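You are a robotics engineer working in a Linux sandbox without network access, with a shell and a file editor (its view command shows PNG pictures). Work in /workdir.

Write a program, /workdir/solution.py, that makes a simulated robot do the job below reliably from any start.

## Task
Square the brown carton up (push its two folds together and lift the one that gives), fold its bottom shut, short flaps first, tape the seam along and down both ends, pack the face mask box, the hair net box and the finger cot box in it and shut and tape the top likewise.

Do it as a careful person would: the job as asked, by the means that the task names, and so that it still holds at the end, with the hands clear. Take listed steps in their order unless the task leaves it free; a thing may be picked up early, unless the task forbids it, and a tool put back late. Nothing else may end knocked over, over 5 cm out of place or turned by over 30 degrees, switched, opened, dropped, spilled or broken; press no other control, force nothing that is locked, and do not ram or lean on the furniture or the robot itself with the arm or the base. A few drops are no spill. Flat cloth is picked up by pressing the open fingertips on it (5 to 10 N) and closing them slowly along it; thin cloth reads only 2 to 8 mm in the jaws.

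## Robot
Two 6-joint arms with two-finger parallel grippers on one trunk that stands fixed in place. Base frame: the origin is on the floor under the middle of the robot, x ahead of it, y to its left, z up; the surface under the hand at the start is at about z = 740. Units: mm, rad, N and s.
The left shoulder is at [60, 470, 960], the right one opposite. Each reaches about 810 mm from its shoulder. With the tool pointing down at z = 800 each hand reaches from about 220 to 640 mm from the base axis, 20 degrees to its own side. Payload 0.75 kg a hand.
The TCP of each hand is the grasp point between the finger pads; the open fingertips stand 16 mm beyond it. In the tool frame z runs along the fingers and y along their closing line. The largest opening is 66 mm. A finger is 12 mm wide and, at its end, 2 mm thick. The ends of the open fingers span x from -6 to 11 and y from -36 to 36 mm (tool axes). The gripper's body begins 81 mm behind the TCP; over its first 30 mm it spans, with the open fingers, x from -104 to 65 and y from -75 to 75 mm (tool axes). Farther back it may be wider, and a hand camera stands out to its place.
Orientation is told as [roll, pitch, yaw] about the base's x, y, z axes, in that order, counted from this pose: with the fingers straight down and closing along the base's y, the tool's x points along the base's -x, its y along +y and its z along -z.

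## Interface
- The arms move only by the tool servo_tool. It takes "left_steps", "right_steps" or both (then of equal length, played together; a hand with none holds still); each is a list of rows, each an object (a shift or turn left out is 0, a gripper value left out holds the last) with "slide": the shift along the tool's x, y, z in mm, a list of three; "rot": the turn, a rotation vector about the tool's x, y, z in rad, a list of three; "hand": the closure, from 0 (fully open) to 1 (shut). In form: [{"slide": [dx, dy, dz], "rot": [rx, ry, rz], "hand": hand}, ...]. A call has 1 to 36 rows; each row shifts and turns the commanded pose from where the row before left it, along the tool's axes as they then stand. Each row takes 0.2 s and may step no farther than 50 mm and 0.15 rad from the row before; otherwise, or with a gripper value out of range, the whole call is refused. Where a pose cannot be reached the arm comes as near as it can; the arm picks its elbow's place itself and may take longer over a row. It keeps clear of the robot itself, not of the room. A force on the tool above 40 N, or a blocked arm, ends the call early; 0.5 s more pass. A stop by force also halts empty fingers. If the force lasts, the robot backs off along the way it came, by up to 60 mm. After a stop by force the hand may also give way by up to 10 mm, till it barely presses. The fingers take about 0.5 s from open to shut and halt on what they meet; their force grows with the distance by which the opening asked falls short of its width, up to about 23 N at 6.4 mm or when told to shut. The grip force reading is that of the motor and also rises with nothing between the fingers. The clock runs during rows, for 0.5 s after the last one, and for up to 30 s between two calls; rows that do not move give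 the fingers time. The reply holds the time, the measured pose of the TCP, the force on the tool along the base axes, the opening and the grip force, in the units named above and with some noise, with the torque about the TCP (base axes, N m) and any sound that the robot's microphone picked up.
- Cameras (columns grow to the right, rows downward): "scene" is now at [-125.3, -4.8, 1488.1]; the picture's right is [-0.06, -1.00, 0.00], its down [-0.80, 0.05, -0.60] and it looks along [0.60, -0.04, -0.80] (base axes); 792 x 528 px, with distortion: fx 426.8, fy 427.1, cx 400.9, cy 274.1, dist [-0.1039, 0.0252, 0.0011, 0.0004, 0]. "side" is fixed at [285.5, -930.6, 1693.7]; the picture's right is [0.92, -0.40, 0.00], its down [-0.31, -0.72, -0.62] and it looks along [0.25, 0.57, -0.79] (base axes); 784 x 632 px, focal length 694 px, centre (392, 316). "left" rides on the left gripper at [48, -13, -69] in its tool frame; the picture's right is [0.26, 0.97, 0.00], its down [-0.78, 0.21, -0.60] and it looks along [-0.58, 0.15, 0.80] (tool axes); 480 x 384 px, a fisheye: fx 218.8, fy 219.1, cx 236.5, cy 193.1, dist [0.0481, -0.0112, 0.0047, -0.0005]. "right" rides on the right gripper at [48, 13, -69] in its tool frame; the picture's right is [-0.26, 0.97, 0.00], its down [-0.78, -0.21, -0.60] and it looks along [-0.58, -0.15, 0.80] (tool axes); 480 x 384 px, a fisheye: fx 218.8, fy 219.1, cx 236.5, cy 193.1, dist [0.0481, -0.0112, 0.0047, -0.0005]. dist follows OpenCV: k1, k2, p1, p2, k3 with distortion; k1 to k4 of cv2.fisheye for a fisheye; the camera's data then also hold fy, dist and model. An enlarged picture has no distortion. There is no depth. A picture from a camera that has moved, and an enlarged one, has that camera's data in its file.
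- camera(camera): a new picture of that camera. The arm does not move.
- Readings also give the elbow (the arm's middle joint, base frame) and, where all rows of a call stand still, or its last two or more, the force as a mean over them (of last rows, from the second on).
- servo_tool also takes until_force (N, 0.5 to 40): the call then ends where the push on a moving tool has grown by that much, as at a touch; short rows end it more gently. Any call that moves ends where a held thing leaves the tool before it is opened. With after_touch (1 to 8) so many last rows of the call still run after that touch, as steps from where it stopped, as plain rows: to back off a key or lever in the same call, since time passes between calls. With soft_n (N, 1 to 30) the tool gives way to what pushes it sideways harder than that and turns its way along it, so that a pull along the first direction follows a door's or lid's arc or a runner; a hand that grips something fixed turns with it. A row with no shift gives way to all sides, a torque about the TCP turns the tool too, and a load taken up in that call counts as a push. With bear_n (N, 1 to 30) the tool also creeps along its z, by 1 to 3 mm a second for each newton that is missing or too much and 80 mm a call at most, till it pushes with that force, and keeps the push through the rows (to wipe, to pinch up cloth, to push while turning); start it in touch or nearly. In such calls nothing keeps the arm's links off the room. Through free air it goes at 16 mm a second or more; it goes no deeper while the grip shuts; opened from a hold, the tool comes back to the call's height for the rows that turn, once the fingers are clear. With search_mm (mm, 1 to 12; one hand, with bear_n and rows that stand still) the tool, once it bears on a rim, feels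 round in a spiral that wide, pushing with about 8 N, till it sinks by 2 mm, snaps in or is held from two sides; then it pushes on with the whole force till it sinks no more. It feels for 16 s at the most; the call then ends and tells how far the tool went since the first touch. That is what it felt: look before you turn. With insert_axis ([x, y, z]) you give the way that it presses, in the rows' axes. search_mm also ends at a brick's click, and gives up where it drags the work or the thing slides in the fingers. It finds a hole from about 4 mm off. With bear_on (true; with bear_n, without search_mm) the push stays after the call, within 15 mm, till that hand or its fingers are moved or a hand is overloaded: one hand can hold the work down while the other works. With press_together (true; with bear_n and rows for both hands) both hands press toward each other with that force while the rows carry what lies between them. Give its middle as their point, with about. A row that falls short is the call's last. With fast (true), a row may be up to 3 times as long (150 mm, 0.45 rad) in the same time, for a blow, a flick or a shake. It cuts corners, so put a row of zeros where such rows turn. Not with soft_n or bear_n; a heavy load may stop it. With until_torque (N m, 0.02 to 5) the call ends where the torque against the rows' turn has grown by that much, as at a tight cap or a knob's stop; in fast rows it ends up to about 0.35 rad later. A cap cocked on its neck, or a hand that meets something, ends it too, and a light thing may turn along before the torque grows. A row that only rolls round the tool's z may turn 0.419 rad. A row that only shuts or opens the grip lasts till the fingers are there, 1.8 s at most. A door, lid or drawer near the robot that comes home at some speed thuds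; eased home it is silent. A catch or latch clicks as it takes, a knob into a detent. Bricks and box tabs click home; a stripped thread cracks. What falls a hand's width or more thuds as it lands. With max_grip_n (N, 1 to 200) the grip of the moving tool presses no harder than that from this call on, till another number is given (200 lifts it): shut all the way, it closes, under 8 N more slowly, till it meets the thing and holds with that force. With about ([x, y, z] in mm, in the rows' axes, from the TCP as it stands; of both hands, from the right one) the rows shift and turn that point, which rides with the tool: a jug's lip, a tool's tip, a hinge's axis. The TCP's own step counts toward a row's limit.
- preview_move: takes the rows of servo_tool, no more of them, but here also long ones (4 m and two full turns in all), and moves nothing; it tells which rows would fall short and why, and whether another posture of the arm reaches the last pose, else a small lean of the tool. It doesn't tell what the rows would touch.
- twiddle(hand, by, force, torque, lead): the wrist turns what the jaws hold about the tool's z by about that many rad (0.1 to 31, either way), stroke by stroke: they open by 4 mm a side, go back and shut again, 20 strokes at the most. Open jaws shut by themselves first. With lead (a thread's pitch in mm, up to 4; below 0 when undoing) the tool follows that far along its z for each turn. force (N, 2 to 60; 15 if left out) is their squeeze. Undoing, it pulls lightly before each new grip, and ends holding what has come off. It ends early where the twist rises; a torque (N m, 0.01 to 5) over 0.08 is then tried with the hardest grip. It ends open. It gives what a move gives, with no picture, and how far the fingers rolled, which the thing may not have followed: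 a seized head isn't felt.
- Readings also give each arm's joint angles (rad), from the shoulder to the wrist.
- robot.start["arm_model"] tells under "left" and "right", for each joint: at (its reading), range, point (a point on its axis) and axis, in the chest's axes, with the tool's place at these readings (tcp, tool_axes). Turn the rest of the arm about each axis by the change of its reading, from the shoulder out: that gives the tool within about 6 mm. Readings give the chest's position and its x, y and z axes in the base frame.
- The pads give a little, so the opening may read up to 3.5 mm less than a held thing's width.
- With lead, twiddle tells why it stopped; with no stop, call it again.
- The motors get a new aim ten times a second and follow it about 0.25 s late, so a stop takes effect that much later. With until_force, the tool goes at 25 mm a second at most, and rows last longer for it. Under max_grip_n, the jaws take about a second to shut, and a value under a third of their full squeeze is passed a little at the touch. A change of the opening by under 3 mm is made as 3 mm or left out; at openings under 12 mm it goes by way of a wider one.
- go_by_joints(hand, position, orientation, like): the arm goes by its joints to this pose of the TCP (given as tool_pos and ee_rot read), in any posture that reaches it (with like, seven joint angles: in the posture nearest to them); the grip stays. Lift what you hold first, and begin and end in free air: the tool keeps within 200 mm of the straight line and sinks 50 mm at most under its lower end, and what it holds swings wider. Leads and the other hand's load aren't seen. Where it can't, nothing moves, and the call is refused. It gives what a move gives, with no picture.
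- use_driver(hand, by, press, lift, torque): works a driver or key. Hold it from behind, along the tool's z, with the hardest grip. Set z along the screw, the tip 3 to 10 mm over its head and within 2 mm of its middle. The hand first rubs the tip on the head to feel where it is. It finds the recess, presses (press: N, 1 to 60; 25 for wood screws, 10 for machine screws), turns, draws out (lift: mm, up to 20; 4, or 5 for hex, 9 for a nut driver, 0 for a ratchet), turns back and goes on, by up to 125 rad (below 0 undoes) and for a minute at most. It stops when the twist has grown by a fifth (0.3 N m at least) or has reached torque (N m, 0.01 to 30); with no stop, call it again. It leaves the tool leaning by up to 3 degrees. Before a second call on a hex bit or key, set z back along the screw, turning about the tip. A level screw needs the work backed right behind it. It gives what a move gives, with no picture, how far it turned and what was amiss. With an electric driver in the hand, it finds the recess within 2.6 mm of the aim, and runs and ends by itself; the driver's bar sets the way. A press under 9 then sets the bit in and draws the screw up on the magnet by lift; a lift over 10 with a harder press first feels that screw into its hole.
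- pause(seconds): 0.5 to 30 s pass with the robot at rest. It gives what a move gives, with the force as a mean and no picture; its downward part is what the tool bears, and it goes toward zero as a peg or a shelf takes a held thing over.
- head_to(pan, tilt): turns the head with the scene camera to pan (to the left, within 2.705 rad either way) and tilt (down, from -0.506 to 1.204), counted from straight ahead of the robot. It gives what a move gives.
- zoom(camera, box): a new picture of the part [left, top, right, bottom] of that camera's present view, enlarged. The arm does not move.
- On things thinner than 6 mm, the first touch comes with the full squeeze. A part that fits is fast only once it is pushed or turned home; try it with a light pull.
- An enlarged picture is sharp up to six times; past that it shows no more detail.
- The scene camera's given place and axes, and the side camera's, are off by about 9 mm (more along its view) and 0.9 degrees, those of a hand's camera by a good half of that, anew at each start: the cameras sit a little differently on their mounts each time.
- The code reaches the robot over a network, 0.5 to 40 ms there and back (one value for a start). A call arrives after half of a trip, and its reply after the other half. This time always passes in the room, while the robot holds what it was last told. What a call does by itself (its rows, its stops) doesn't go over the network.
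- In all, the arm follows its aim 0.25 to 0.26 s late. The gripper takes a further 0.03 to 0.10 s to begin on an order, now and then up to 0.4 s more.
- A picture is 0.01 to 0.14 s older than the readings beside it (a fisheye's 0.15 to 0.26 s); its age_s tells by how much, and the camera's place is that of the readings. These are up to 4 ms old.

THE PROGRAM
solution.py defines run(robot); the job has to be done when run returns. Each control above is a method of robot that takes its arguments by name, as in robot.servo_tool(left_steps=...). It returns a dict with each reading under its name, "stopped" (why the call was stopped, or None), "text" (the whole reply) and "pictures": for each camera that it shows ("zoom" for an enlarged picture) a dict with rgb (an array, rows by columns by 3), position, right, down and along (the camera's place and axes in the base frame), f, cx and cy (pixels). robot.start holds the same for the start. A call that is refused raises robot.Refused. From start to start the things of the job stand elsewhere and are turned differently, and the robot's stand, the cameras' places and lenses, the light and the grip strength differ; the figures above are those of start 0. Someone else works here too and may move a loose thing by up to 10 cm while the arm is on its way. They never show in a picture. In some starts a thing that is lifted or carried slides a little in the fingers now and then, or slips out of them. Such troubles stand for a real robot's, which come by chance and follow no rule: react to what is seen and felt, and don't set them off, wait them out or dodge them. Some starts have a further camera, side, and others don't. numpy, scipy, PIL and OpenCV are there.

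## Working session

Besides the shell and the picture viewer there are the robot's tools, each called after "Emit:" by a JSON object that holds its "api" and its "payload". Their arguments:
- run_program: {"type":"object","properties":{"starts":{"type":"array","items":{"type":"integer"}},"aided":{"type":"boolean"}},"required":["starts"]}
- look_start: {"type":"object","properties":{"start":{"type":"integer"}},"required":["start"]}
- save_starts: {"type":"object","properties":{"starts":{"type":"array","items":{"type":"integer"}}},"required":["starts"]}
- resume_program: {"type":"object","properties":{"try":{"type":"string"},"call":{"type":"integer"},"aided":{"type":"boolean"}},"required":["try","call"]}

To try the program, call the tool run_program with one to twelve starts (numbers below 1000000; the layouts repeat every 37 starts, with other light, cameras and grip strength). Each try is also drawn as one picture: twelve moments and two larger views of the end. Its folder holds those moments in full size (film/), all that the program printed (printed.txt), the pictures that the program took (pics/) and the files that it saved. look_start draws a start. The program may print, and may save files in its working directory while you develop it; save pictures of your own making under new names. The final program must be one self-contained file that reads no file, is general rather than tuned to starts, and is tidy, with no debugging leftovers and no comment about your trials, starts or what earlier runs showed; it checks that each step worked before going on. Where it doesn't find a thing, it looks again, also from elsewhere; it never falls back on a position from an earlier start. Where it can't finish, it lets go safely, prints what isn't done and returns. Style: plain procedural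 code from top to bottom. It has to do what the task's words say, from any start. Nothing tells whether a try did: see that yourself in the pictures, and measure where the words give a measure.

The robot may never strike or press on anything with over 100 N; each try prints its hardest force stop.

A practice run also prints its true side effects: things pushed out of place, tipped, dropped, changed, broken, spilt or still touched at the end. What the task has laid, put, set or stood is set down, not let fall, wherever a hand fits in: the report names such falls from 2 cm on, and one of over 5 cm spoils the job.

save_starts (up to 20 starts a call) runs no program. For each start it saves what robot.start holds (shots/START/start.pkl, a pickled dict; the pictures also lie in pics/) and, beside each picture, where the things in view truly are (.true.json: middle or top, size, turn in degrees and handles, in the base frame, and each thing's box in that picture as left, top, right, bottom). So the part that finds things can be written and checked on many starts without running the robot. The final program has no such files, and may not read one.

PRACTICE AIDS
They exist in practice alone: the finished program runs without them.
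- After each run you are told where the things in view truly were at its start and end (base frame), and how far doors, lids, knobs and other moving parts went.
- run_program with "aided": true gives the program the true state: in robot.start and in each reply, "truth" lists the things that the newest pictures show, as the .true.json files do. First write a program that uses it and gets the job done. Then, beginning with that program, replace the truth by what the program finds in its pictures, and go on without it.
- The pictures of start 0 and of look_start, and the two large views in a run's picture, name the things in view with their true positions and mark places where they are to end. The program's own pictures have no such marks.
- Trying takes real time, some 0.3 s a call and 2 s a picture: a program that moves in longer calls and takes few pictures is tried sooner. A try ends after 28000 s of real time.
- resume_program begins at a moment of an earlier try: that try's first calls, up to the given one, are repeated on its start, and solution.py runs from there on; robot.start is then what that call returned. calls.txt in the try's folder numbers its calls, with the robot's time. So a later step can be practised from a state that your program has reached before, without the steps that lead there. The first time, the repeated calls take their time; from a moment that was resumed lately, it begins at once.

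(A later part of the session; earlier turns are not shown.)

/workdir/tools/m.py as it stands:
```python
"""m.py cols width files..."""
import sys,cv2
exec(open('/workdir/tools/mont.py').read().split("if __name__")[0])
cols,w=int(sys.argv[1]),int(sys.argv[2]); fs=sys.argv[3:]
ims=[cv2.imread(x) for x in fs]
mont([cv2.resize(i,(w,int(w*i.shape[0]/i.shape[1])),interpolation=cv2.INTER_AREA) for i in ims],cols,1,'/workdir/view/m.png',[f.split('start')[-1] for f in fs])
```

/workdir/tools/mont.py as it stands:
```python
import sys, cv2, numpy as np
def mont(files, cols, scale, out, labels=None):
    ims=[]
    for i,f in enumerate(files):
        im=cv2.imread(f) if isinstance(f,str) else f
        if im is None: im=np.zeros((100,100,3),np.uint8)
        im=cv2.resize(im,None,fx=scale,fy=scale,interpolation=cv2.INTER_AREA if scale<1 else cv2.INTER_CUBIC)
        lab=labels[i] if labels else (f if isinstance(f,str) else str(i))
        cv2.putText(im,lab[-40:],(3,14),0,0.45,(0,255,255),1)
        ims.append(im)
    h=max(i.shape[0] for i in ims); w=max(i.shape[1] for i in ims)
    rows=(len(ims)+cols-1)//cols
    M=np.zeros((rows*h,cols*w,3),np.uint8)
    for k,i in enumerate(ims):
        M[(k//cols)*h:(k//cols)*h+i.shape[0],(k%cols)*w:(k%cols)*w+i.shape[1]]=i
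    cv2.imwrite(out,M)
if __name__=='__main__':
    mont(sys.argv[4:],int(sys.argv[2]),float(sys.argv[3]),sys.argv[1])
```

View /workdir/view/m.png

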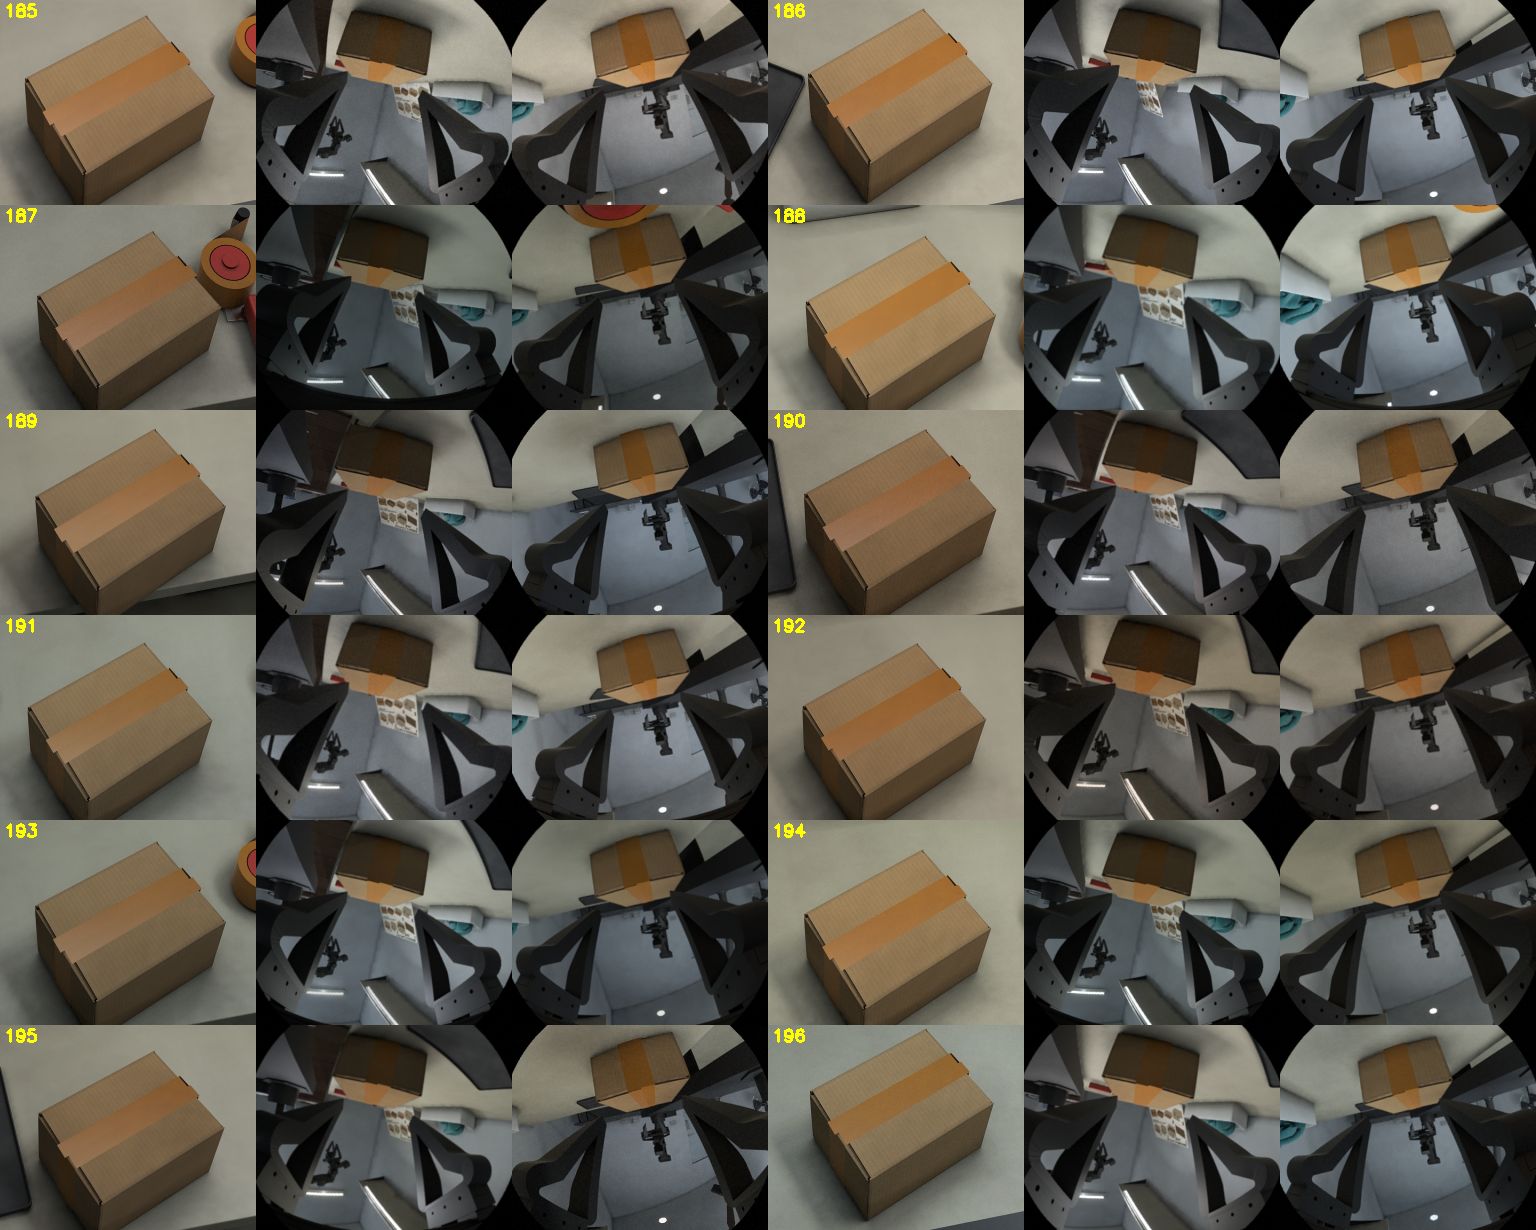

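```bash
cd /workdir; python3 tools/m.py 4 380 runs/112_start194/film/0[6-9]* runs/112_start194/film/1*; grep -n camera runs/112_start194/calls.txt | tr '\n' ';' | cut -c1-900; echo; ls runs/112_start194/pics | grep -E '(left|right).png' | tr '\n' ' '; echo; ls runs/112_start196/pics | grep -E '(left|right).png' | tr '\n' ' '; echo; grep -nE "open\(|pickle|truth|imwrite|import |start [0-9]|run [0-9]|TODO|debug" solution.py | grep -v find_open | cut -c1-140
```

```text
8:8 10.7 s camera;17:17 17.2 s camera;19:19 21.4 s camera;21:21 27.0 s camera;23:23 31.2 s camera;25:25 35.0 s camera;27:27 41.2 s camera;29:29 45.9 s camera;33:33 57.6 s camera;35:35 61.2 s camera;37:37 64.4 s camera;39:39 68.0 s camera;41:41 71.2 s camera;44:44 82.1 s camera;46:46 85.1 s camera;91:91 131.4 s camera;93:93 134.1 s camera;95:95 136.8 s camera;97:97 140.1 s camera;100:100 150.2 s camera;102:102 154.6 s camera;104:104 159.4 s camera;108:108 172.9 s camera;110:110 175.7 s camera;112:112 179.1 s camera;114:114 182.9 s camera;116:116 188.9 s camera;118:118 191.7 s camera;120:120 194.3 s camera;283:283 436.4 s camera;367:367 591.3 s camera;369:369 598.9 s camera;412:412 666.7 s camera;424:424 687.7 s camera;441:441 713.2 s camera;459:459 734.3 s camera;472:472 753.5 s camera;494:494 783.1 s camera;508:508 801.8 s camera;522:522 820.8 s camera;540:540 853.3 s camera;628:628 984.

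000_left.png 000_right.png 020_left.png 022_left.png 025_left.png 027_left.png 030_left.png 033_left.png 035_left.png 041_right.png 043_right.png 046_right.png 048_right.png 051_right.png 056_right.png 058_right.png 109_left.png 111_left.png 113_left.png 116_left.png 120_left.png 122_left.png 125_left.png 130_right.png 132_right.png 134_right.png 137_right.png 139_right.png 141_right.png 144_right.png 321_right.png 411_left.png 413_right.png 458_left.png 470_right.png 488_right.png 507_left.png 520_right.png 543_right.png 557_left.png 572_right.png 591_right.png 681_right.png 700_right.png 783_left.png 785_right.png 
000_left.png 000_right.png 019_left.png 022_left.png 024_left.png 027_left.png 030_left.png 032_left.png 035_left.png 040_right.png 043_right.png 045_right.png 050_right.png 052_right.png 055_right.png 058_right.png 125_left.png 127_left.png 129_left.png 132_left.png 134_left.png 137_left.png 139_left.png 145_right.png 148_right.png 150_right.png 152_right.png 155_right.png 157_right.png 159_right.png 332_right.png 421_left.png 423_right.png 470_left.png 483_right.png 507_right.png 523_left.png 542_right.png 562_right.png 579_left.png 593_right.png 615_right.png 706_right.png 787_left.png 789_right.png 
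7:import math
8:from contextlib import suppress
9:import numpy as np
10:import cv2
11:from scipy.spatial.transform import Rotation
12:from scipy.optimize import least_squares
13:from scipy.sparse.csgraph import shortest_path
```

Emit:
{"api": "run_program", "payload": {"starts": [197,198,199,200,201,203,204,205,206,207,208,209]}}

```text
start 197: the program ran to its end; ended at 704 s after 448 calls; force stops 0; side effects: none; picture: runs/113_start197/film.png
truly, at the start (base frame, mm): face mask box middle [462.0, 65.0, 765.0], turned 110.0 degrees; brown carton inside top [506.0, -188.0, 828.0], turned -103.0 degrees; hair net box middle [544.0, 95.0, 763.0], turned 110.0 degrees; finger cot box middle [625.0, 125.0, 761.0], turned 110.0 degrees; brown carton back bottom flap middle [421.0, -343.0, 752.0], turned to 0.0 degrees (shut 90.0, open 0.0); brown carton front bottom flap middle [458.0, -177.0, 742.0], turned to 0.0 degrees (shut 90.0, open 0.0); brown carton left bottom flap middle [469.0, -144.0, 749.0], turned to 0.0 degrees (shut 90.0, open 0.0); brown carton right bottom flap middle [417.0, -378.0, 745.0], turned to -0.0 degrees (shut 90.0, open 0.0); brown carton back wall middle [512.0, -363.0, 752.0], turned to 178.0 degrees (shut 90.0, open 0.0); brown carton left wall middle [557.0, -163.0, 749.0], turned to 2.0 degrees (shut 90.0, open 0.0); brown carton right wall middle [505.0, -398.0, 745.0], turned to 2.0 degrees (shut 90.0, open 0.0); brown carton back top flap middle [604.0, -384.0, 752.0], turned to 0.0 degrees (shut 90.0, open 0.0); brown carton front top flap middle [641.0, -218.0, 742.0], turned to 0.0 degrees (shut 90.0, open 0.0); brown carton left top flap middle [645.0, -183.0, 749.0], turned to 0.0 degrees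 (shut 90.0, open 0.0); red tape gun middle [530.0, -577.0, 769.0], turned 26.0 degrees; order tray middle [544.0, 95.0, 745.0], turned 110.0 degrees
truly, at the end (base frame, mm): brown carton middle [290.0, -230.0, 876.0], turned -63.0 degrees; face mask box middle [461.0, 66.0, 765.0], turned 110.0 degrees; brown carton inside top [367.0, -190.0, 921.0], turned -63.0 degrees; hair net box middle [544.0, 96.0, 763.0], turned 110.0 degrees; finger cot box middle [625.0, 125.0, 761.0], turned 110.0 degrees; brown carton right wall middle [425.0, -301.0, 876.0], turned to 87.7 degrees (shut 90.0, open 0.0); brown carton right bottom flap middle [406.0, -262.0, 923.0], turned to 89.9 degrees (shut 90.0, open 0.0); red tape gun middle [493.0, -590.0, 767.0], turned 17.0 degrees; brown carton front bottom flap middle [329.0, -210.0, 927.0], turned to 90.2 degrees (shut 90.0, open 0.0); brown carton right top flap middle [425.0, -301.0, 787.0], turned to 0.0 degrees (shut 90.0, open 0.0); brown carton back bottom flap middle [409.0, -176.0, 927.0], turned to 90.2 degrees (shut 90.0, open 0.0); brown carton front top flap middle [291.0, -230.0, 783.0], turned to 1.4 degrees (shut 90.0, open 0.0)
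truly, parts that move: brown carton back bottom flap turns from 90 (shut) to 0 (open) degrees: 0 at the start, -1.6 to 90.3 on the way, 90.2 at the end; brown carton front bottom flap turns from 90 (shut) to 0 (open) degrees: 0 at the start, -1.6 to 90.3 on the way, 90.2 at the end; brown carton left bottom flap turns from 90 (shut) to 0 (open) degrees: 0 at the start, 0 to 104.9 on the way, 89.9 at the end; brown carton right bottom flap turns from 90 (shut) to 0 (open) degrees: -0 at the start, -0 to 111.9 on the way, 89.9 at the end; brown carton back wall turns from 90 (shut) to 0 (open) degrees: 178 at the start, 62.6 to 178 on the way, 92.3 at the end; brown carton left wall turns from 90 (shut) to 0 (open) degrees: 2 at the start, 2 to 117.4 on the way, 87.7 at the end; brown carton right wall turns from 90 (shut) to 0 (open) degrees: 2 at the start, 2 to 117.4 on the way, 87.7 at the end; brown carton back top flap turns from 90 (shut) to 0 (open) degrees: 0 at the start, -0.2 to 2.1 on the way, 1 at the end
Once more, because a move was stopped: stopped in row 4 (right hand): the held thing left the tool; the commanded pose is now the measured one
Once more, because the tape gun cannot be seen
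Once more, because the tape gun cannot be seen
Stopped, because the tape gun cannot be seen
Not done: taping its bottom, turning it upright, packing the face mask box, packing the hair net box, packing the finger cot box, folding its top shut, taping its top, taking the hands away

start 198: the program ran to its end; ended at 1227 s after 757 calls; force stops 0; side effects: none; picture: runs/113_start198/film.png
truly, at the start (base frame, mm): brown carton middle [454.0, -171.0, 742.0], turned -69.0 degrees; face mask box middle [474.0, 146.0, 765.0], turned -100.0 degrees; brown carton inside top [412.0, -187.0, 828.0], turned -69.0 degrees; hair net box middle [387.0, 162.0, 763.0], turned -100.0 degrees; finger cot box middle [303.0, 178.0, 761.0], turned -100.0 degrees; order tray middle [387.0, 162.0, 745.0], turned -100.0 degrees; brown carton left bottom flap middle [357.0, -171.0, 749.0], turned to 0.0 degrees (shut 90.0, open 0.0); brown carton front bottom flap middle [367.0, -205.0, 742.0], turned to 0.0 degrees (shut 90.0, open 0.0); brown carton left wall middle [441.0, -138.0, 749.0], turned to 2.0 degrees (shut 90.0, open 0.0); brown carton left top flap middle [525.0, -105.0, 749.0], turned to 0.0 degrees (shut 90.0, open 0.0); brown carton front top flap middle [541.0, -137.0, 742.0], turned to 0.0 degrees (shut 90.0, open 0.0); brown carton back bottom flap middle [429.0, -363.0, 752.0], turned to 0.0 degrees (shut 90.0, open 0.0); brown carton back wall middle [516.0, -329.0, 752.0], turned to 178.0 degrees (shut 90.0, open 0.0); brown carton right bottom flap middle [445.0, -395.0, 745.0], turned to -0.0 degrees (shut 90.0, open 0.0); brown carton right wall middle [529.0, -362.0, 745.0], turned to 2.0 degrees (shut 90.0, open 0.0); brown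 carton back top flap middle [603.0, -295.0, 752.0], turned to 0.0 degrees (shut 90.0, open 0.0)
truly, at the end (base frame, mm): brown carton middle [451.0, -158.0, 792.0], turned -68.0 degrees; face mask box middle [354.0, -143.0, 768.0], turned -67.0 degrees; brown carton inside top [371.0, -190.0, 748.0], turned -68.0 degrees; hair net box middle [353.0, -142.0, 808.0], turned -67.0 degrees; finger cot box middle [397.0, -251.0, 764.0], turned 113.0 degrees; red tape gun middle [397.0, -568.0, 769.0], turned 2.0 degrees; brown carton right top flap middle [400.0, -267.0, 839.0], turned to 89.9 degrees (shut 90.0, open 0.0); brown carton right wall middle [418.0, -306.0, 792.0], turned to 87.7 degrees (shut 90.0, open 0.0); brown carton back top flap middle [333.0, -213.0, 843.0], turned to 90.2 degrees (shut 90.0, open 0.0); brown carton back wall middle [293.0, -229.0, 792.0], turned to 92.3 degrees (shut 90.0, open 0.0); brown carton right bottom flap middle [400.0, -267.0, 745.0], turned to 89.7 degrees (shut 90.0, open 0.0)
truly, parts that move: brown carton left bottom flap turns from 90 (shut) to 0 (open) degrees: 0 at the start, 0 to 95.9 on the way, 89.7 at the end; brown carton front bottom flap turns from 90 (shut) to 0 (open) degrees: 0 at the start, -1.5 to 90.3 on the way, 90 at the end; brown carton left wall turns from 90 (shut) to 0 (open) degrees: 2 at the start, 2 to 115.1 on the way, 87.7 at the end; brown carton left top flap turns from 90 (shut) to 0 (open) degrees: 0 at the start, 0 to 92 on the way, 89.9 at the end; brown carton front top flap turns from 90 (shut) to 0 (open) degrees: 0 at the start, -1.2 to 90.3 on the way, 90.2 at the end; brown carton back bottom flap turns from 90 (shut) to 0 (open) degrees: 0 at the start, -1 to 90.3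 on the way, 90 at the end; brown carton back wall turns from 90 (shut) to 0 (open) degrees: 178 at the start, 64.9 to 178 on the way, 92.3 at the end; brown carton right bottom flap turns from 90 (shut) to 0 (open) degrees: -0 at the start, -0 to 112.6 on the way, 89.7 at the end
The carton is packed and taped shut.

start 199: the program ran to its end; ended at 1189 s after 719 calls; force stops 0; side effects: none; picture: runs/113_start199/film.png
truly, at the start (base frame, mm): brown carton middle [444.0, -128.0, 742.0], turned -90.0 degrees; face mask box middle [375.0, 132.0, 765.0], turned 106.0 degrees; brown carton inside top [399.0, -128.0, 828.0], turned -90.0 degrees; hair net box middle [460.0, 156.0, 763.0], turned 106.0 degrees; finger cot box middle [542.0, 180.0, 761.0], turned 106.0 degrees; order tray middle [460.0, 156.0, 745.0], turned 106.0 degrees; brown carton left bottom flap middle [354.0, -92.0, 749.0], turned to 0.0 degrees (shut 90.0, open 0.0); brown carton front bottom flap middle [350.0, -128.0, 742.0], turned to 0.0 degrees (shut 90.0, open 0.0); brown carton back bottom flap middle [350.0, -297.0, 752.0], turned to 0.0 degrees (shut 90.0, open 0.0); brown carton left wall middle [444.0, -93.0, 749.0], turned to 2.0 degrees (shut 90.0, open 0.0); brown carton back wall middle [444.0, -298.0, 752.0], turned to 178.0 degrees (shut 90.0, open 0.0); brown carton left top flap middle [534.0, -93.0, 749.0], turned to 0.0 degrees (shut 90.0, open 0.0); brown carton front top flap middle [538.0, -128.0, 742.0], turned to 0.0 degrees (shut 90.0, open 0.0); brown carton back top flap middle [537.0, -298.0, 752.0], turned to 0.0 degrees (shut 90.0, open 0.0)
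truly, at the end (base frame, mm): brown carton middle [452.0, -175.0, 792.0], turned -70.0 degrees; face mask box middle [358.0, -155.0, 768.0], turned 110.0 degrees; brown carton inside top [370.0, -205.0, 748.0], turned -70.0 degrees; hair net box middle [358.0, -156.0, 808.0], turned 110.0 degrees; finger cot box middle [394.0, -262.0, 764.0], turned -70.0 degrees; red tape gun middle [410.0, -579.0, 769.0], turned -1.0 degrees; brown carton right top flap middle [397.0, -283.0, 839.0], turned to 89.9 degrees (shut 90.0, open 0.0); brown carton right wall middle [413.0, -323.0, 792.0], turned to 87.7 degrees (shut 90.0, open 0.0); brown carton back top flap middle [331.0, -226.0, 843.0], turned to 90.2 degrees (shut 90.0, open 0.0); brown carton back wall middle [291.0, -241.0, 792.0], turned to 92.3 degrees (shut 90.0, open 0.0); brown carton front top flap middle [411.0, -190.0, 843.0], turned to 90.2 degrees (shut 90.0, open 0.0)
truly, parts that move: brown carton left bottom flap turns from 90 (shut) to 0 (open) degrees: 0 at the start, 0 to 96.7 on the way, 89.7 at the end; brown carton front bottom flap turns from 90 (shut) to 0 (open) degrees: 0 at the start, -1.5 to 90.3 on the way, 90 at the end; brown carton back bottom flap turns from 90 (shut) to 0 (open) degrees: 0 at the start, -2.3 to 90.3 on the way, 90 at the end; brown carton left wall turns from 90 (shut) to 0 (open) degrees: 2 at the start, 2 to 117.4 on the way, 87.7 at the end; brown carton back wall turns from 90 (shut) to 0 (open) degrees: 178 at the start, 62.6 to 178 on the way, 92.3 at the end; brown carton left top flap turns from 90 (shut) to 0 (open) degrees: 0 at the start, 0 to 92 on the way, 89.9 at the end; brown carton front top flap turns from 90 (shut) to 0 (open) degrees: 0 at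 the start, -2.8 to 90.3 on the way, 90.2 at the end; brown carton back top flap turns from 90 (shut) to 0 (open) degrees: 0 at the start, -0.6 to 90.3 on the way, 90.2 at the end
The carton is packed and taped shut.

start 200: the program ran to its end; ended at 1204 s after 749 calls; force stops 0; side effects: none; picture: runs/113_start200/film.png
truly, at the start (base frame, mm): brown carton middle [456.0, -118.0, 742.0], turned -78.0 degrees; face mask box middle [566.0, 208.0, 765.0], turned -91.0 degrees; brown carton inside top [412.0, -127.0, 828.0], turned -78.0 degrees; hair net box middle [478.0, 209.0, 763.0], turned -91.0 degrees; finger cot box middle [392.0, 211.0, 761.0], turned -91.0 degrees; brown carton left bottom flap middle [361.0, -102.0, 749.0], turned to 0.0 degrees (shut 90.0, open 0.0); brown carton front bottom flap middle [364.0, -137.0, 742.0], turned to 0.0 degrees (shut 90.0, open 0.0); brown carton left wall middle [449.0, -84.0, 749.0], turned to 2.0 degrees (shut 90.0, open 0.0); brown carton back bottom flap middle [398.0, -304.0, 752.0], turned to 0.0 degrees (shut 90.0, open 0.0); order tray middle [478.0, 209.0, 745.0], turned -91.0 degrees; brown carton left top flap middle [537.0, -66.0, 749.0], turned to 0.0 degrees (shut 90.0, open 0.0); brown carton back wall middle [490.0, -285.0, 752.0], turned to 178.0 degrees (shut 90.0, open 0.0); brown carton right bottom flap middle [409.0, -337.0, 745.0], turned to -0.0 degrees (shut 90.0, open 0.0); brown carton front top flap middle [548.0, -99.0, 742.0], turned to 0.0 degrees (shut 90.0, open 0.0); brown carton back top flap middle [582.0, -266.0, 752.0], turned to 0.0 degrees (shut 90.0, open 0.0); brown carton right top flap middle [585.0, -301.0, 745.0], turned to -0.0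 degrees (shut 90.0, open 0.0)
truly, at the end (base frame, mm): brown carton middle [463.0, -160.0, 792.0], turned -69.0 degrees; face mask box middle [367.0, -144.0, 768.0], turned -69.0 degrees; brown carton inside top [383.0, -192.0, 748.0], turned -69.0 degrees; hair net box middle [368.0, -144.0, 808.0], turned -69.0 degrees; finger cot box middle [408.0, -250.0, 764.0], turned 111.0 degrees; red tape gun middle [443.0, -494.0, 769.0], turned 16.0 degrees; brown carton right top flap middle [411.0, -269.0, 839.0], turned to 89.9 degrees (shut 90.0, open 0.0); brown carton right wall middle [428.0, -309.0, 792.0], turned to 87.7 degrees (shut 90.0, open 0.0); brown carton back top flap middle [344.0, -214.0, 843.0], turned to 90.2 degrees (shut 90.0, open 0.0); brown carton back wall middle [304.0, -230.0, 792.0], turned to 92.3 degrees (shut 90.0, open 0.0); brown carton right bottom flap middle [411.0, -269.0, 745.0], turned to 89.7 degrees (shut 90.0, open 0.0)
truly, parts that move: brown carton left bottom flap turns from 90 (shut) to 0 (open) degrees: 0 at the start, 0 to 98.8 on the way, 89.7 at the end; brown carton front bottom flap turns from 90 (shut) to 0 (open) degrees: 0 at the start, -1.3 to 90.3 on the way, 90 at the end; brown carton left wall turns from 90 (shut) to 0 (open) degrees: 2 at the start, 2 to 115.6 on the way, 87.7 at the end; brown carton back bottom flap turns from 90 (shut) to 0 (open) degrees: 0 at the start, -1.3 to 90.3 on the way, 90 at the end; brown carton left top flap turns from 90 (shut) to 0 (open) degrees: 0 at the start, 0 to 95.1 on the way, 89.9 at the end; brown carton back wall turns from 90 (shut) to 0 (open) degrees: 178 at the start, 64.4 to 178 on the way, 92.3 at the end; brown carton right bottom flap turns from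 90 (shut) to 0 (open) degrees: -0 at the start, -0 to 112.8 on the way, 89.7 at the end; brown carton front top flap turns from 90 (shut) to 0 (open) degrees: 0 at the start, -1.6 to 90.3 on the way, 90.2 at the end
Once more, because the left arm fell short
The carton is packed and taped shut.

start 201: the program ran to its end; ended at 1235 s after 763 calls; force stops 0; side effects: none; picture: runs/113_start201/film.png
truly, at the start (base frame, mm): brown carton middle [387.0, -197.0, 742.0], turned -62.0 degrees; face mask box middle [472.0, 68.0, 765.0], turned -106.0 degrees; brown carton inside top [347.0, -218.0, 828.0], turned -62.0 degrees; hair net box middle [387.0, 93.0, 763.0], turned -106.0 degrees; finger cot box middle [305.0, 117.0, 761.0], turned -106.0 degrees; order tray middle [387.0, 93.0, 745.0], turned -106.0 degrees; brown carton back wall middle [467.0, -346.0, 752.0], turned to 178.0 degrees (shut 90.0, open 0.0); brown carton right wall middle [484.0, -377.0, 745.0], turned to 2.0 degrees (shut 90.0, open 0.0); brown carton back bottom flap middle [385.0, -391.0, 752.0], turned to 0.0 degrees (shut 90.0, open 0.0); brown carton back top flap middle [550.0, -301.0, 752.0], turned to 0.0 degrees (shut 90.0, open 0.0); brown carton right bottom flap middle [405.0, -420.0, 745.0], turned to -0.0 degrees (shut 90.0, open 0.0); brown carton right top flap middle [563.0, -334.0, 745.0], turned to -0.0 degrees (shut 90.0, open 0.0); brown carton left top flap middle [449.0, -123.0, 749.0], turned to 0.0 degrees (shut 90.0, open 0.0); brown carton left wall middle [370.0, -166.0, 749.0], turned to 2.0 degrees (shut 90.0, open 0.0); brown carton front bottom flap middle [304.0, -241.0, 742.0], turned to 0.0 degrees (shut 90.0, open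 0.0); brown carton front top flap middle [469.0, -152.0, 742.0], turned to 0.0 degrees (shut 90.0, open 0.0)
truly, at the end (base frame, mm): brown carton middle [459.0, -188.0, 792.0], turned -70.0 degrees; face mask box middle [359.0, -172.0, 768.0], turned -70.0 degrees; brown carton inside top [377.0, -218.0, 748.0], turned -70.0 degrees; hair net box middle [359.0, -170.0, 808.0], turned -70.0 degrees; finger cot box middle [397.0, -280.0, 764.0], turned 110.0 degrees; red tape gun middle [415.0, -616.0, 769.0], turned 10.0 degrees; brown carton right top flap middle [404.0, -296.0, 839.0], turned to 89.9 degrees (shut 90.0, open 0.0); brown carton right wall middle [420.0, -336.0, 792.0], turned to 87.7 degrees (shut 90.0, open 0.0); brown carton back top flap middle [338.0, -240.0, 843.0], turned to 90.2 degrees (shut 90.0, open 0.0); brown carton back wall middle [298.0, -255.0, 792.0], turned to 92.3 degrees (shut 90.0, open 0.0); brown carton right bottom flap middle [404.0, -296.0, 745.0], turned to 89.7 degrees (shut 90.0, open 0.0); brown carton front top flap middle [418.0, -203.0, 843.0], turned to 90.2 degrees (shut 90.0, open 0.0)
truly, parts that move: brown carton back wall turns from 90 (shut) to 0 (open) degrees: 178 at the start, 64 to 178 on the way, 92.3 at the end; brown carton right wall turns from 90 (shut) to 0 (open) degrees: 2 at the start, 2 to 116 on the way, 87.7 at the end; brown carton back bottom flap turns from 90 (shut) to 0 (open) degrees: 0 at the start, -1.5 to 90.3 on the way, 90 at the end; brown carton back top flap turns from 90 (shut) to 0 (open) degrees: 0 at the start, -0.4 to 90.3 on the way, 90.2 at the end; brown carton right bottom flap turns from 90 (shut) to 0 (open) degrees: -0 at the start, -0 to 112 on the way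, 89.7 at the end; brown carton right top flap turns from 90 (shut) to 0 (open) degrees: -0 at the start, -0 to 110.5 on the way, 89.9 at the end; brown carton left top flap turns from 90 (shut) to 0 (open) degrees: 0 at the start, 0 to 94.1 on the way, 89.9 at the end; brown carton left wall turns from 90 (shut) to 0 (open) degrees: 2 at the start, 2 to 116 on the way, 87.7 at the end
The carton is packed and taped shut.

start 203: the program ran to its end; ended at 1183 s after 730 calls; force stops 0; side effects: none; picture: runs/113_start203/film.png
truly, at the start (base frame, mm): brown carton middle [408.0, -122.0, 742.0], turned -78.0 degrees; face mask box middle [378.0, 185.0, 765.0], turned 84.0 degrees; brown carton inside top [364.0, -132.0, 828.0], turned -78.0 degrees; hair net box middle [465.0, 177.0, 763.0], turned 84.0 degrees; finger cot box middle [551.0, 168.0, 761.0], turned 84.0 degrees; brown carton left bottom flap middle [313.0, -107.0, 749.0], turned to 0.0 degrees (shut 90.0, open 0.0); brown carton front bottom flap middle [316.0, -142.0, 742.0], turned to 0.0 degrees (shut 90.0, open 0.0); brown carton left wall middle [401.0, -88.0, 749.0], turned to 2.0 degrees (shut 90.0, open 0.0); brown carton back bottom flap middle [352.0, -308.0, 752.0], turned to 0.0 degrees (shut 90.0, open 0.0); order tray middle [465.0, 177.0, 745.0], turned 84.0 degrees; brown carton back wall middle [443.0, -289.0, 752.0], turned to 178.0 degrees (shut 90.0, open 0.0); brown carton left top flap middle [489.0, -69.0, 749.0], turned to 0.0 degrees (shut 90.0, open 0.0); brown carton front top flap middle [500.0, -103.0, 742.0], turned to 0.0 degrees (shut 90.0, open 0.0); brown carton back top flap middle [535.0, -269.0, 752.0], turned to 0.0 degrees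 (shut 90.0, open 0.0); red tape gun middle [450.0, -474.0, 769.0], turned 6.0 degrees
truly, at the end (base frame, mm): brown carton middle [460.0, -158.0, 792.0], turned -68.0 degrees; face mask box middle [363.0, -145.0, 768.0], turned 112.0 degrees; brown carton inside top [380.0, -190.0, 748.0], turned -68.0 degrees; hair net box middle [363.0, -144.0, 808.0], turned 111.0 degrees; finger cot box middle [405.0, -247.0, 764.0], turned -68.0 degrees; red tape gun middle [442.0, -479.0, 769.0], turned 6.0 degrees; brown carton right top flap middle [410.0, -267.0, 839.0], turned to 89.9 degrees (shut 90.0, open 0.0); brown carton right wall middle [427.0, -306.0, 792.0], turned to 87.7 degrees (shut 90.0, open 0.0); brown carton back top flap middle [342.0, -213.0, 843.0], turned to 90.2 degrees (shut 90.0, open 0.0); brown carton back wall middle [302.0, -229.0, 792.0], turned to 92.3 degrees (shut 90.0, open 0.0)
truly, parts that move: brown carton left bottom flap turns from 90 (shut) to 0 (open) degrees: 0 at the start, 0 to 97.8 on the way, 89.7 at the end; brown carton front bottom flap turns from 90 (shut) to 0 (open) degrees: 0 at the start, -1.5 to 90.3 on the way, 90 at the end; brown carton left wall turns from 90 (shut) to 0 (open) degrees: 2 at the start, 2 to 114 on the way, 87.7 at the end; brown carton back bottom flap turns from 90 (shut) to 0 (open) degrees: 0 at the start, -1.8 to 90.3 on the way, 90 at the end; brown carton back wall turns from 90 (shut) to 0 (open) degrees: 178 at the start, 66 to 178 on the way, 92.3 at the end; brown carton left top flap turns from 90 (shut) to 0 (open) degrees: 0 at the start, 0 to 97 on the way, 89.9 at the end; brown carton front top flap turns from 90 (shut) to 0 (open) degrees: 0 at the start, -1.4 to 90.3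 on the way, 90.2 at the end; brown carton back top flap turns from 90 (shut) to 0 (open) degrees: 0 at the start, -1.1 to 90.3 on the way, 90.2 at the end
The carton is packed and taped shut.

start 204: the program ran to its end; ended at 1274 s after 776 calls; force stops 0; side effects: none; picture: runs/113_start204/film.png
truly, at the start (base frame, mm): face mask box middle [640.0, 147.0, 765.0], turned -57.0 degrees; brown carton inside top [446.0, -188.0, 828.0], turned -99.0 degrees; hair net box middle [566.0, 99.0, 763.0], turned -57.0 degrees; finger cot box middle [494.0, 53.0, 761.0], turned -57.0 degrees; brown carton left bottom flap middle [407.0, -146.0, 749.0], turned to 0.0 degrees (shut 90.0, open 0.0); brown carton front bottom flap middle [397.0, -180.0, 742.0], turned to 0.0 degrees (shut 90.0, open 0.0); brown carton left wall middle [495.0, -161.0, 749.0], turned to 2.0 degrees (shut 90.0, open 0.0); brown carton back bottom flap middle [369.0, -348.0, 752.0], turned to 0.0 degrees (shut 90.0, open 0.0); brown carton right bottom flap middle [367.0, -383.0, 745.0], turned to -0.0 degrees (shut 90.0, open 0.0); brown carton back wall middle [462.0, -363.0, 752.0], turned to 178.0 degrees (shut 90.0, open 0.0); brown carton left top flap middle [584.0, -176.0, 749.0], turned to 0.0 degrees (shut 90.0, open 0.0); brown carton right wall middle [456.0, -398.0, 745.0], turned to 2.0 degrees (shut 90.0, open 0.0); brown carton front top flap middle [582.0, -211.0, 742.0], turned to 0.0 degrees (shut 90.0, open 0.0); order tray middle [566.0, 99.0, 745.0], turned -57.0 degrees; brown carton back top flap middle [554.0, -379.0, 752.0], turned to 0.0 degrees (shut 90.0, open 0.0)
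truly, at the end (base frame, mm): brown carton middle [461.0, -165.0, 792.0], turned -70.0 degrees; face mask box middle [364.0, -150.0, 768.0], turned -70.0 degrees; brown carton inside top [379.0, -195.0, 748.0], turned -70.0 degrees; hair net box middle [363.0, -151.0, 808.0], turned -70.0 degrees; finger cot box middle [399.0, -256.0, 764.0], turned 110.0 degrees; red tape gun middle [470.0, -646.0, 769.0], turned 6.0 degrees; brown carton right top flap middle [406.0, -273.0, 839.0], turned to 89.9 degrees (shut 90.0, open 0.0); brown carton right wall middle [422.0, -313.0, 792.0], turned to 87.7 degrees (shut 90.0, open 0.0); brown carton back top flap middle [341.0, -216.0, 843.0], turned to 90.2 degrees (shut 90.0, open 0.0); brown carton back wall middle [300.0, -231.0, 792.0], turned to 92.3 degrees (shut 90.0, open 0.0); brown carton right bottom flap middle [406.0, -273.0, 745.0], turned to 89.7 degrees (shut 90.0, open 0.0)
truly, parts that move: brown carton left bottom flap turns from 90 (shut) to 0 (open) degrees: 0 at the start, 0 to 101.1 on the way, 89.7 at the end; brown carton front bottom flap turns from 90 (shut) to 0 (open) degrees: 0 at the start, -0.9 to 90.3 on the way, 90 at the end; brown carton left wall turns from 90 (shut) to 0 (open) degrees: 2 at the start, 2 to 116.8 on the way, 87.7 at the end; brown carton back bottom flap turns from 90 (shut) to 0 (open) degrees: 0 at the start, -2.2 to 90.3 on the way, 90 at the end; brown carton right bottom flap turns from 90 (shut) to 0 (open) degrees: -0 at the start, -0 to 112.6 on the way, 89.7 at the end; brown carton back wall turns from 90 (shut) to 0 (open) degrees: 178 at the start, 63.2 to 178 on the way, 92.3 at the end; brown carton left top flap turns from 90 (shut) to 0 (open) degrees: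 0 at the start, 0 to 95.5 on the way, 89.9 at the end; brown carton right wall turns from 90 (shut) to 0 (open) degrees: 2 at the start, 2 to 116.8 on the way, 87.7 at the end
The carton is packed and taped shut.

start 205: the program ran to its end; ended at 1219 s after 769 calls; force stops 0; side effects: none; picture: runs/113_start205/film.png
truly, at the start (base frame, mm): brown carton middle [353.0, -135.0, 742.0], turned -90.0 degrees; face mask box middle [383.0, 160.0, 765.0], turned 96.0 degrees; brown carton inside top [308.0, -135.0, 828.0], turned -90.0 degrees; hair net box middle [471.0, 169.0, 763.0], turned 96.0 degrees; finger cot box middle [557.0, 178.0, 761.0], turned 96.0 degrees; brown carton back top flap middle [447.0, -305.0, 752.0], turned to 0.0 degrees (shut 90.0, open 0.0); brown carton back wall middle [353.0, -305.0, 752.0], turned to 178.0 degrees (shut 90.0, open 0.0); brown carton front top flap middle [447.0, -135.0, 742.0], turned to 0.0 degrees (shut 90.0, open 0.0); order tray middle [471.0, 169.0, 745.0], turned 96.0 degrees; brown carton left top flap middle [443.0, -100.0, 749.0], turned to 0.0 degrees (shut 90.0, open 0.0); brown carton left wall middle [353.0, -100.0, 749.0], turned to 2.0 degrees (shut 90.0, open 0.0); brown carton back bottom flap middle [259.0, -305.0, 752.0], turned to 0.0 degrees (shut 90.0, open 0.0); brown carton front bottom flap middle [259.0, -135.0, 742.0], turned to 0.0 degrees (shut 90.0, open 0.0); brown carton left bottom flap middle [263.0, -100.0, 749.0], turned to 0.0 degrees (shut 90.0, open 0.0); red tape gun middle [373.0, -550.0, 769.0], turned 0.0 degrees
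truly, at the end (base frame, mm): brown carton middle [456.0, -171.0, 792.0], turned -70.0 degrees; face mask box middle [359.0, -150.0, 768.0], turned 110.0 degrees; brown carton inside top [374.0, -201.0, 748.0], turned -70.0 degrees; hair net box middle [363.0, -151.0, 808.0], turned 111.0 degrees; finger cot box middle [398.0, -260.0, 764.0], turned -70.0 degrees; red tape gun middle [360.0, -547.0, 769.0], turned 0.0 degrees; brown carton right top flap middle [401.0, -279.0, 839.0], turned to 89.9 degrees (shut 90.0, open 0.0); brown carton right wall middle [417.0, -319.0, 792.0], turned to 87.7 degrees (shut 90.0, open 0.0); brown carton back top flap middle [335.0, -222.0, 843.0], turned to 90.2 degrees (shut 90.0, open 0.0); brown carton back wall middle [295.0, -237.0, 792.0], turned to 92.3 degrees (shut 90.0, open 0.0); brown carton front top flap middle [415.0, -186.0, 843.0], turned to 90.2 degrees (shut 90.0, open 0.0)
truly, parts that move: brown carton back top flap turns from 90 (shut) to 0 (open) degrees: 0 at the start, -1 to 90.3 on the way, 90.2 at the end; brown carton back wall turns from 90 (shut) to 0 (open) degrees: 178 at the start, 64.5 to 178 on the way, 92.3 at the end; brown carton front top flap turns from 90 (shut) to 0 (open) degrees: 0 at the start, -1.6 to 90.3 on the way, 90.2 at the end; brown carton left top flap turns from 90 (shut) to 0 (open) degrees: 0 at the start, 0 to 95.6 on the way, 89.9 at the end; brown carton left wall turns from 90 (shut) to 0 (open) degrees: 2 at the start, 2 to 115.5 on the way, 87.7 at the end; brown carton back bottom flap turns from 90 (shut) to 0 (open) degrees: 0 at the start, -1.4 to 90.3 on the way, 90 at the end; brown carton front bottom flap turns from 90 (shut) to 0 (open) degrees: 0 at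 the start, -1.4 to 90.3 on the way, 90 at the end; brown carton left bottom flap turns from 90 (shut) to 0 (open) degrees: 0 at the start, 0 to 97.1 on the way, 89.7 at the end
Once more, because a move was stopped: stopped in row 5 (left hand): the held thing left the tool; the commanded pose is now the measured one
The carton is packed and taped shut.

start 206: the program ran to its end; ended at 1135 s after 728 calls; force stops 0; side effects: none; picture: runs/113_start206/film.png
truly, at the start (base frame, mm): brown carton middle [454.0, -58.0, 742.0], turned -97.0 degrees; face mask box middle [477.0, 184.0, 765.0], turned 86.0 degrees; brown carton inside top [410.0, -53.0, 828.0], turned -97.0 degrees; hair net box middle [564.0, 178.0, 763.0], turned 86.0 degrees; finger cot box middle [650.0, 173.0, 761.0], turned 86.0 degrees; brown carton front bottom flap middle [361.0, -46.0, 742.0], turned to 0.0 degrees (shut 90.0, open 0.0); brown carton left bottom flap middle [369.0, -12.0, 749.0], turned to 0.0 degrees (shut 90.0, open 0.0); brown carton back bottom flap middle [339.0, -215.0, 752.0], turned to 0.0 degrees (shut 90.0, open 0.0); brown carton left wall middle [458.0, -23.0, 749.0], turned to 2.0 degrees (shut 90.0, open 0.0); brown carton back wall middle [432.0, -227.0, 752.0], turned to 178.0 degrees (shut 90.0, open 0.0); brown carton right bottom flap middle [339.0, -250.0, 745.0], turned to -0.0 degrees (shut 90.0, open 0.0); brown carton right wall middle [428.0, -262.0, 745.0], turned to 2.0 degrees (shut 90.0, open 0.0); order tray middle [564.0, 178.0, 745.0], turned 86.0 degrees; brown carton left top flap middle [547.0, -35.0, 749.0], turned to 0.0 degrees (shut 90.0, open 0.0); brown carton front top flap middle [547.0, -70.0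, 742.0], turned to 0.0 degrees (shut 90.0, open 0.0); brown carton back top flap middle [525.0, -239.0, 752.0], turned to 0.0 degrees (shut 90.0, open 0.0)
truly, at the end (base frame, mm): brown carton middle [458.0, -163.0, 792.0], turned -69.0 degrees; face mask box middle [359.0, -145.0, 768.0], turned 111.0 degrees; brown carton inside top [377.0, -194.0, 748.0], turned -69.0 degrees; hair net box middle [359.0, -146.0, 808.0], turned 110.0 degrees; finger cot box middle [403.0, -254.0, 764.0], turned -66.0 degrees; red tape gun middle [419.0, -568.0, 769.0], turned -3.0 degrees; brown carton right top flap middle [405.0, -271.0, 839.0], turned to 89.9 degrees (shut 90.0, open 0.0); brown carton right wall middle [422.0, -311.0, 792.0], turned to 87.7 degrees (shut 90.0, open 0.0); brown carton back top flap middle [338.0, -216.0, 843.0], turned to 90.2 degrees (shut 90.0, open 0.0); brown carton back wall middle [298.0, -231.0, 792.0], turned to 92.3 degrees (shut 90.0, open 0.0); brown carton right bottom flap middle [405.0, -271.0, 745.0], turned to 89.7 degrees (shut 90.0, open 0.0)
truly, parts that move: brown carton front bottom flap turns from 90 (shut) to 0 (open) degrees: 0 at the start, -1.5 to 90.3 on the way, 90 at the end; brown carton left bottom flap turns from 90 (shut) to 0 (open) degrees: 0 at the start, 0 to 100.8 on the way, 89.7 at the end; brown carton back bottom flap turns from 90 (shut) to 0 (open) degrees: 0 at the start, -1.6 to 90.3 on the way, 90 at the end; brown carton left wall turns from 90 (shut) to 0 (open) degrees: 2 at the start, 2 to 116.7 on the way, 87.7 at the end; brown carton back wall turns from 90 (shut) to 0 (open) degrees: 178 at the start, 63.3 to 178 on the way, 92.3 at the end; brown carton right bottom flap turns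 from 90 (shut) to 0 (open) degrees: -0 at the start, -0 to 112.8 on the way, 89.7 at the end; brown carton right wall turns from 90 (shut) to 0 (open) degrees: 2 at the start, 2 to 116.7 on the way, 87.7 at the end; brown carton left top flap turns from 90 (shut) to 0 (open) degrees: 0 at the start, 0 to 97 on the way, 89.9 at the end
The carton is packed and taped shut.

start 207: the program ran to its end; ended at 1160 s after 712 calls; force stops 0; side effects: none; picture: runs/113_start207/film.png
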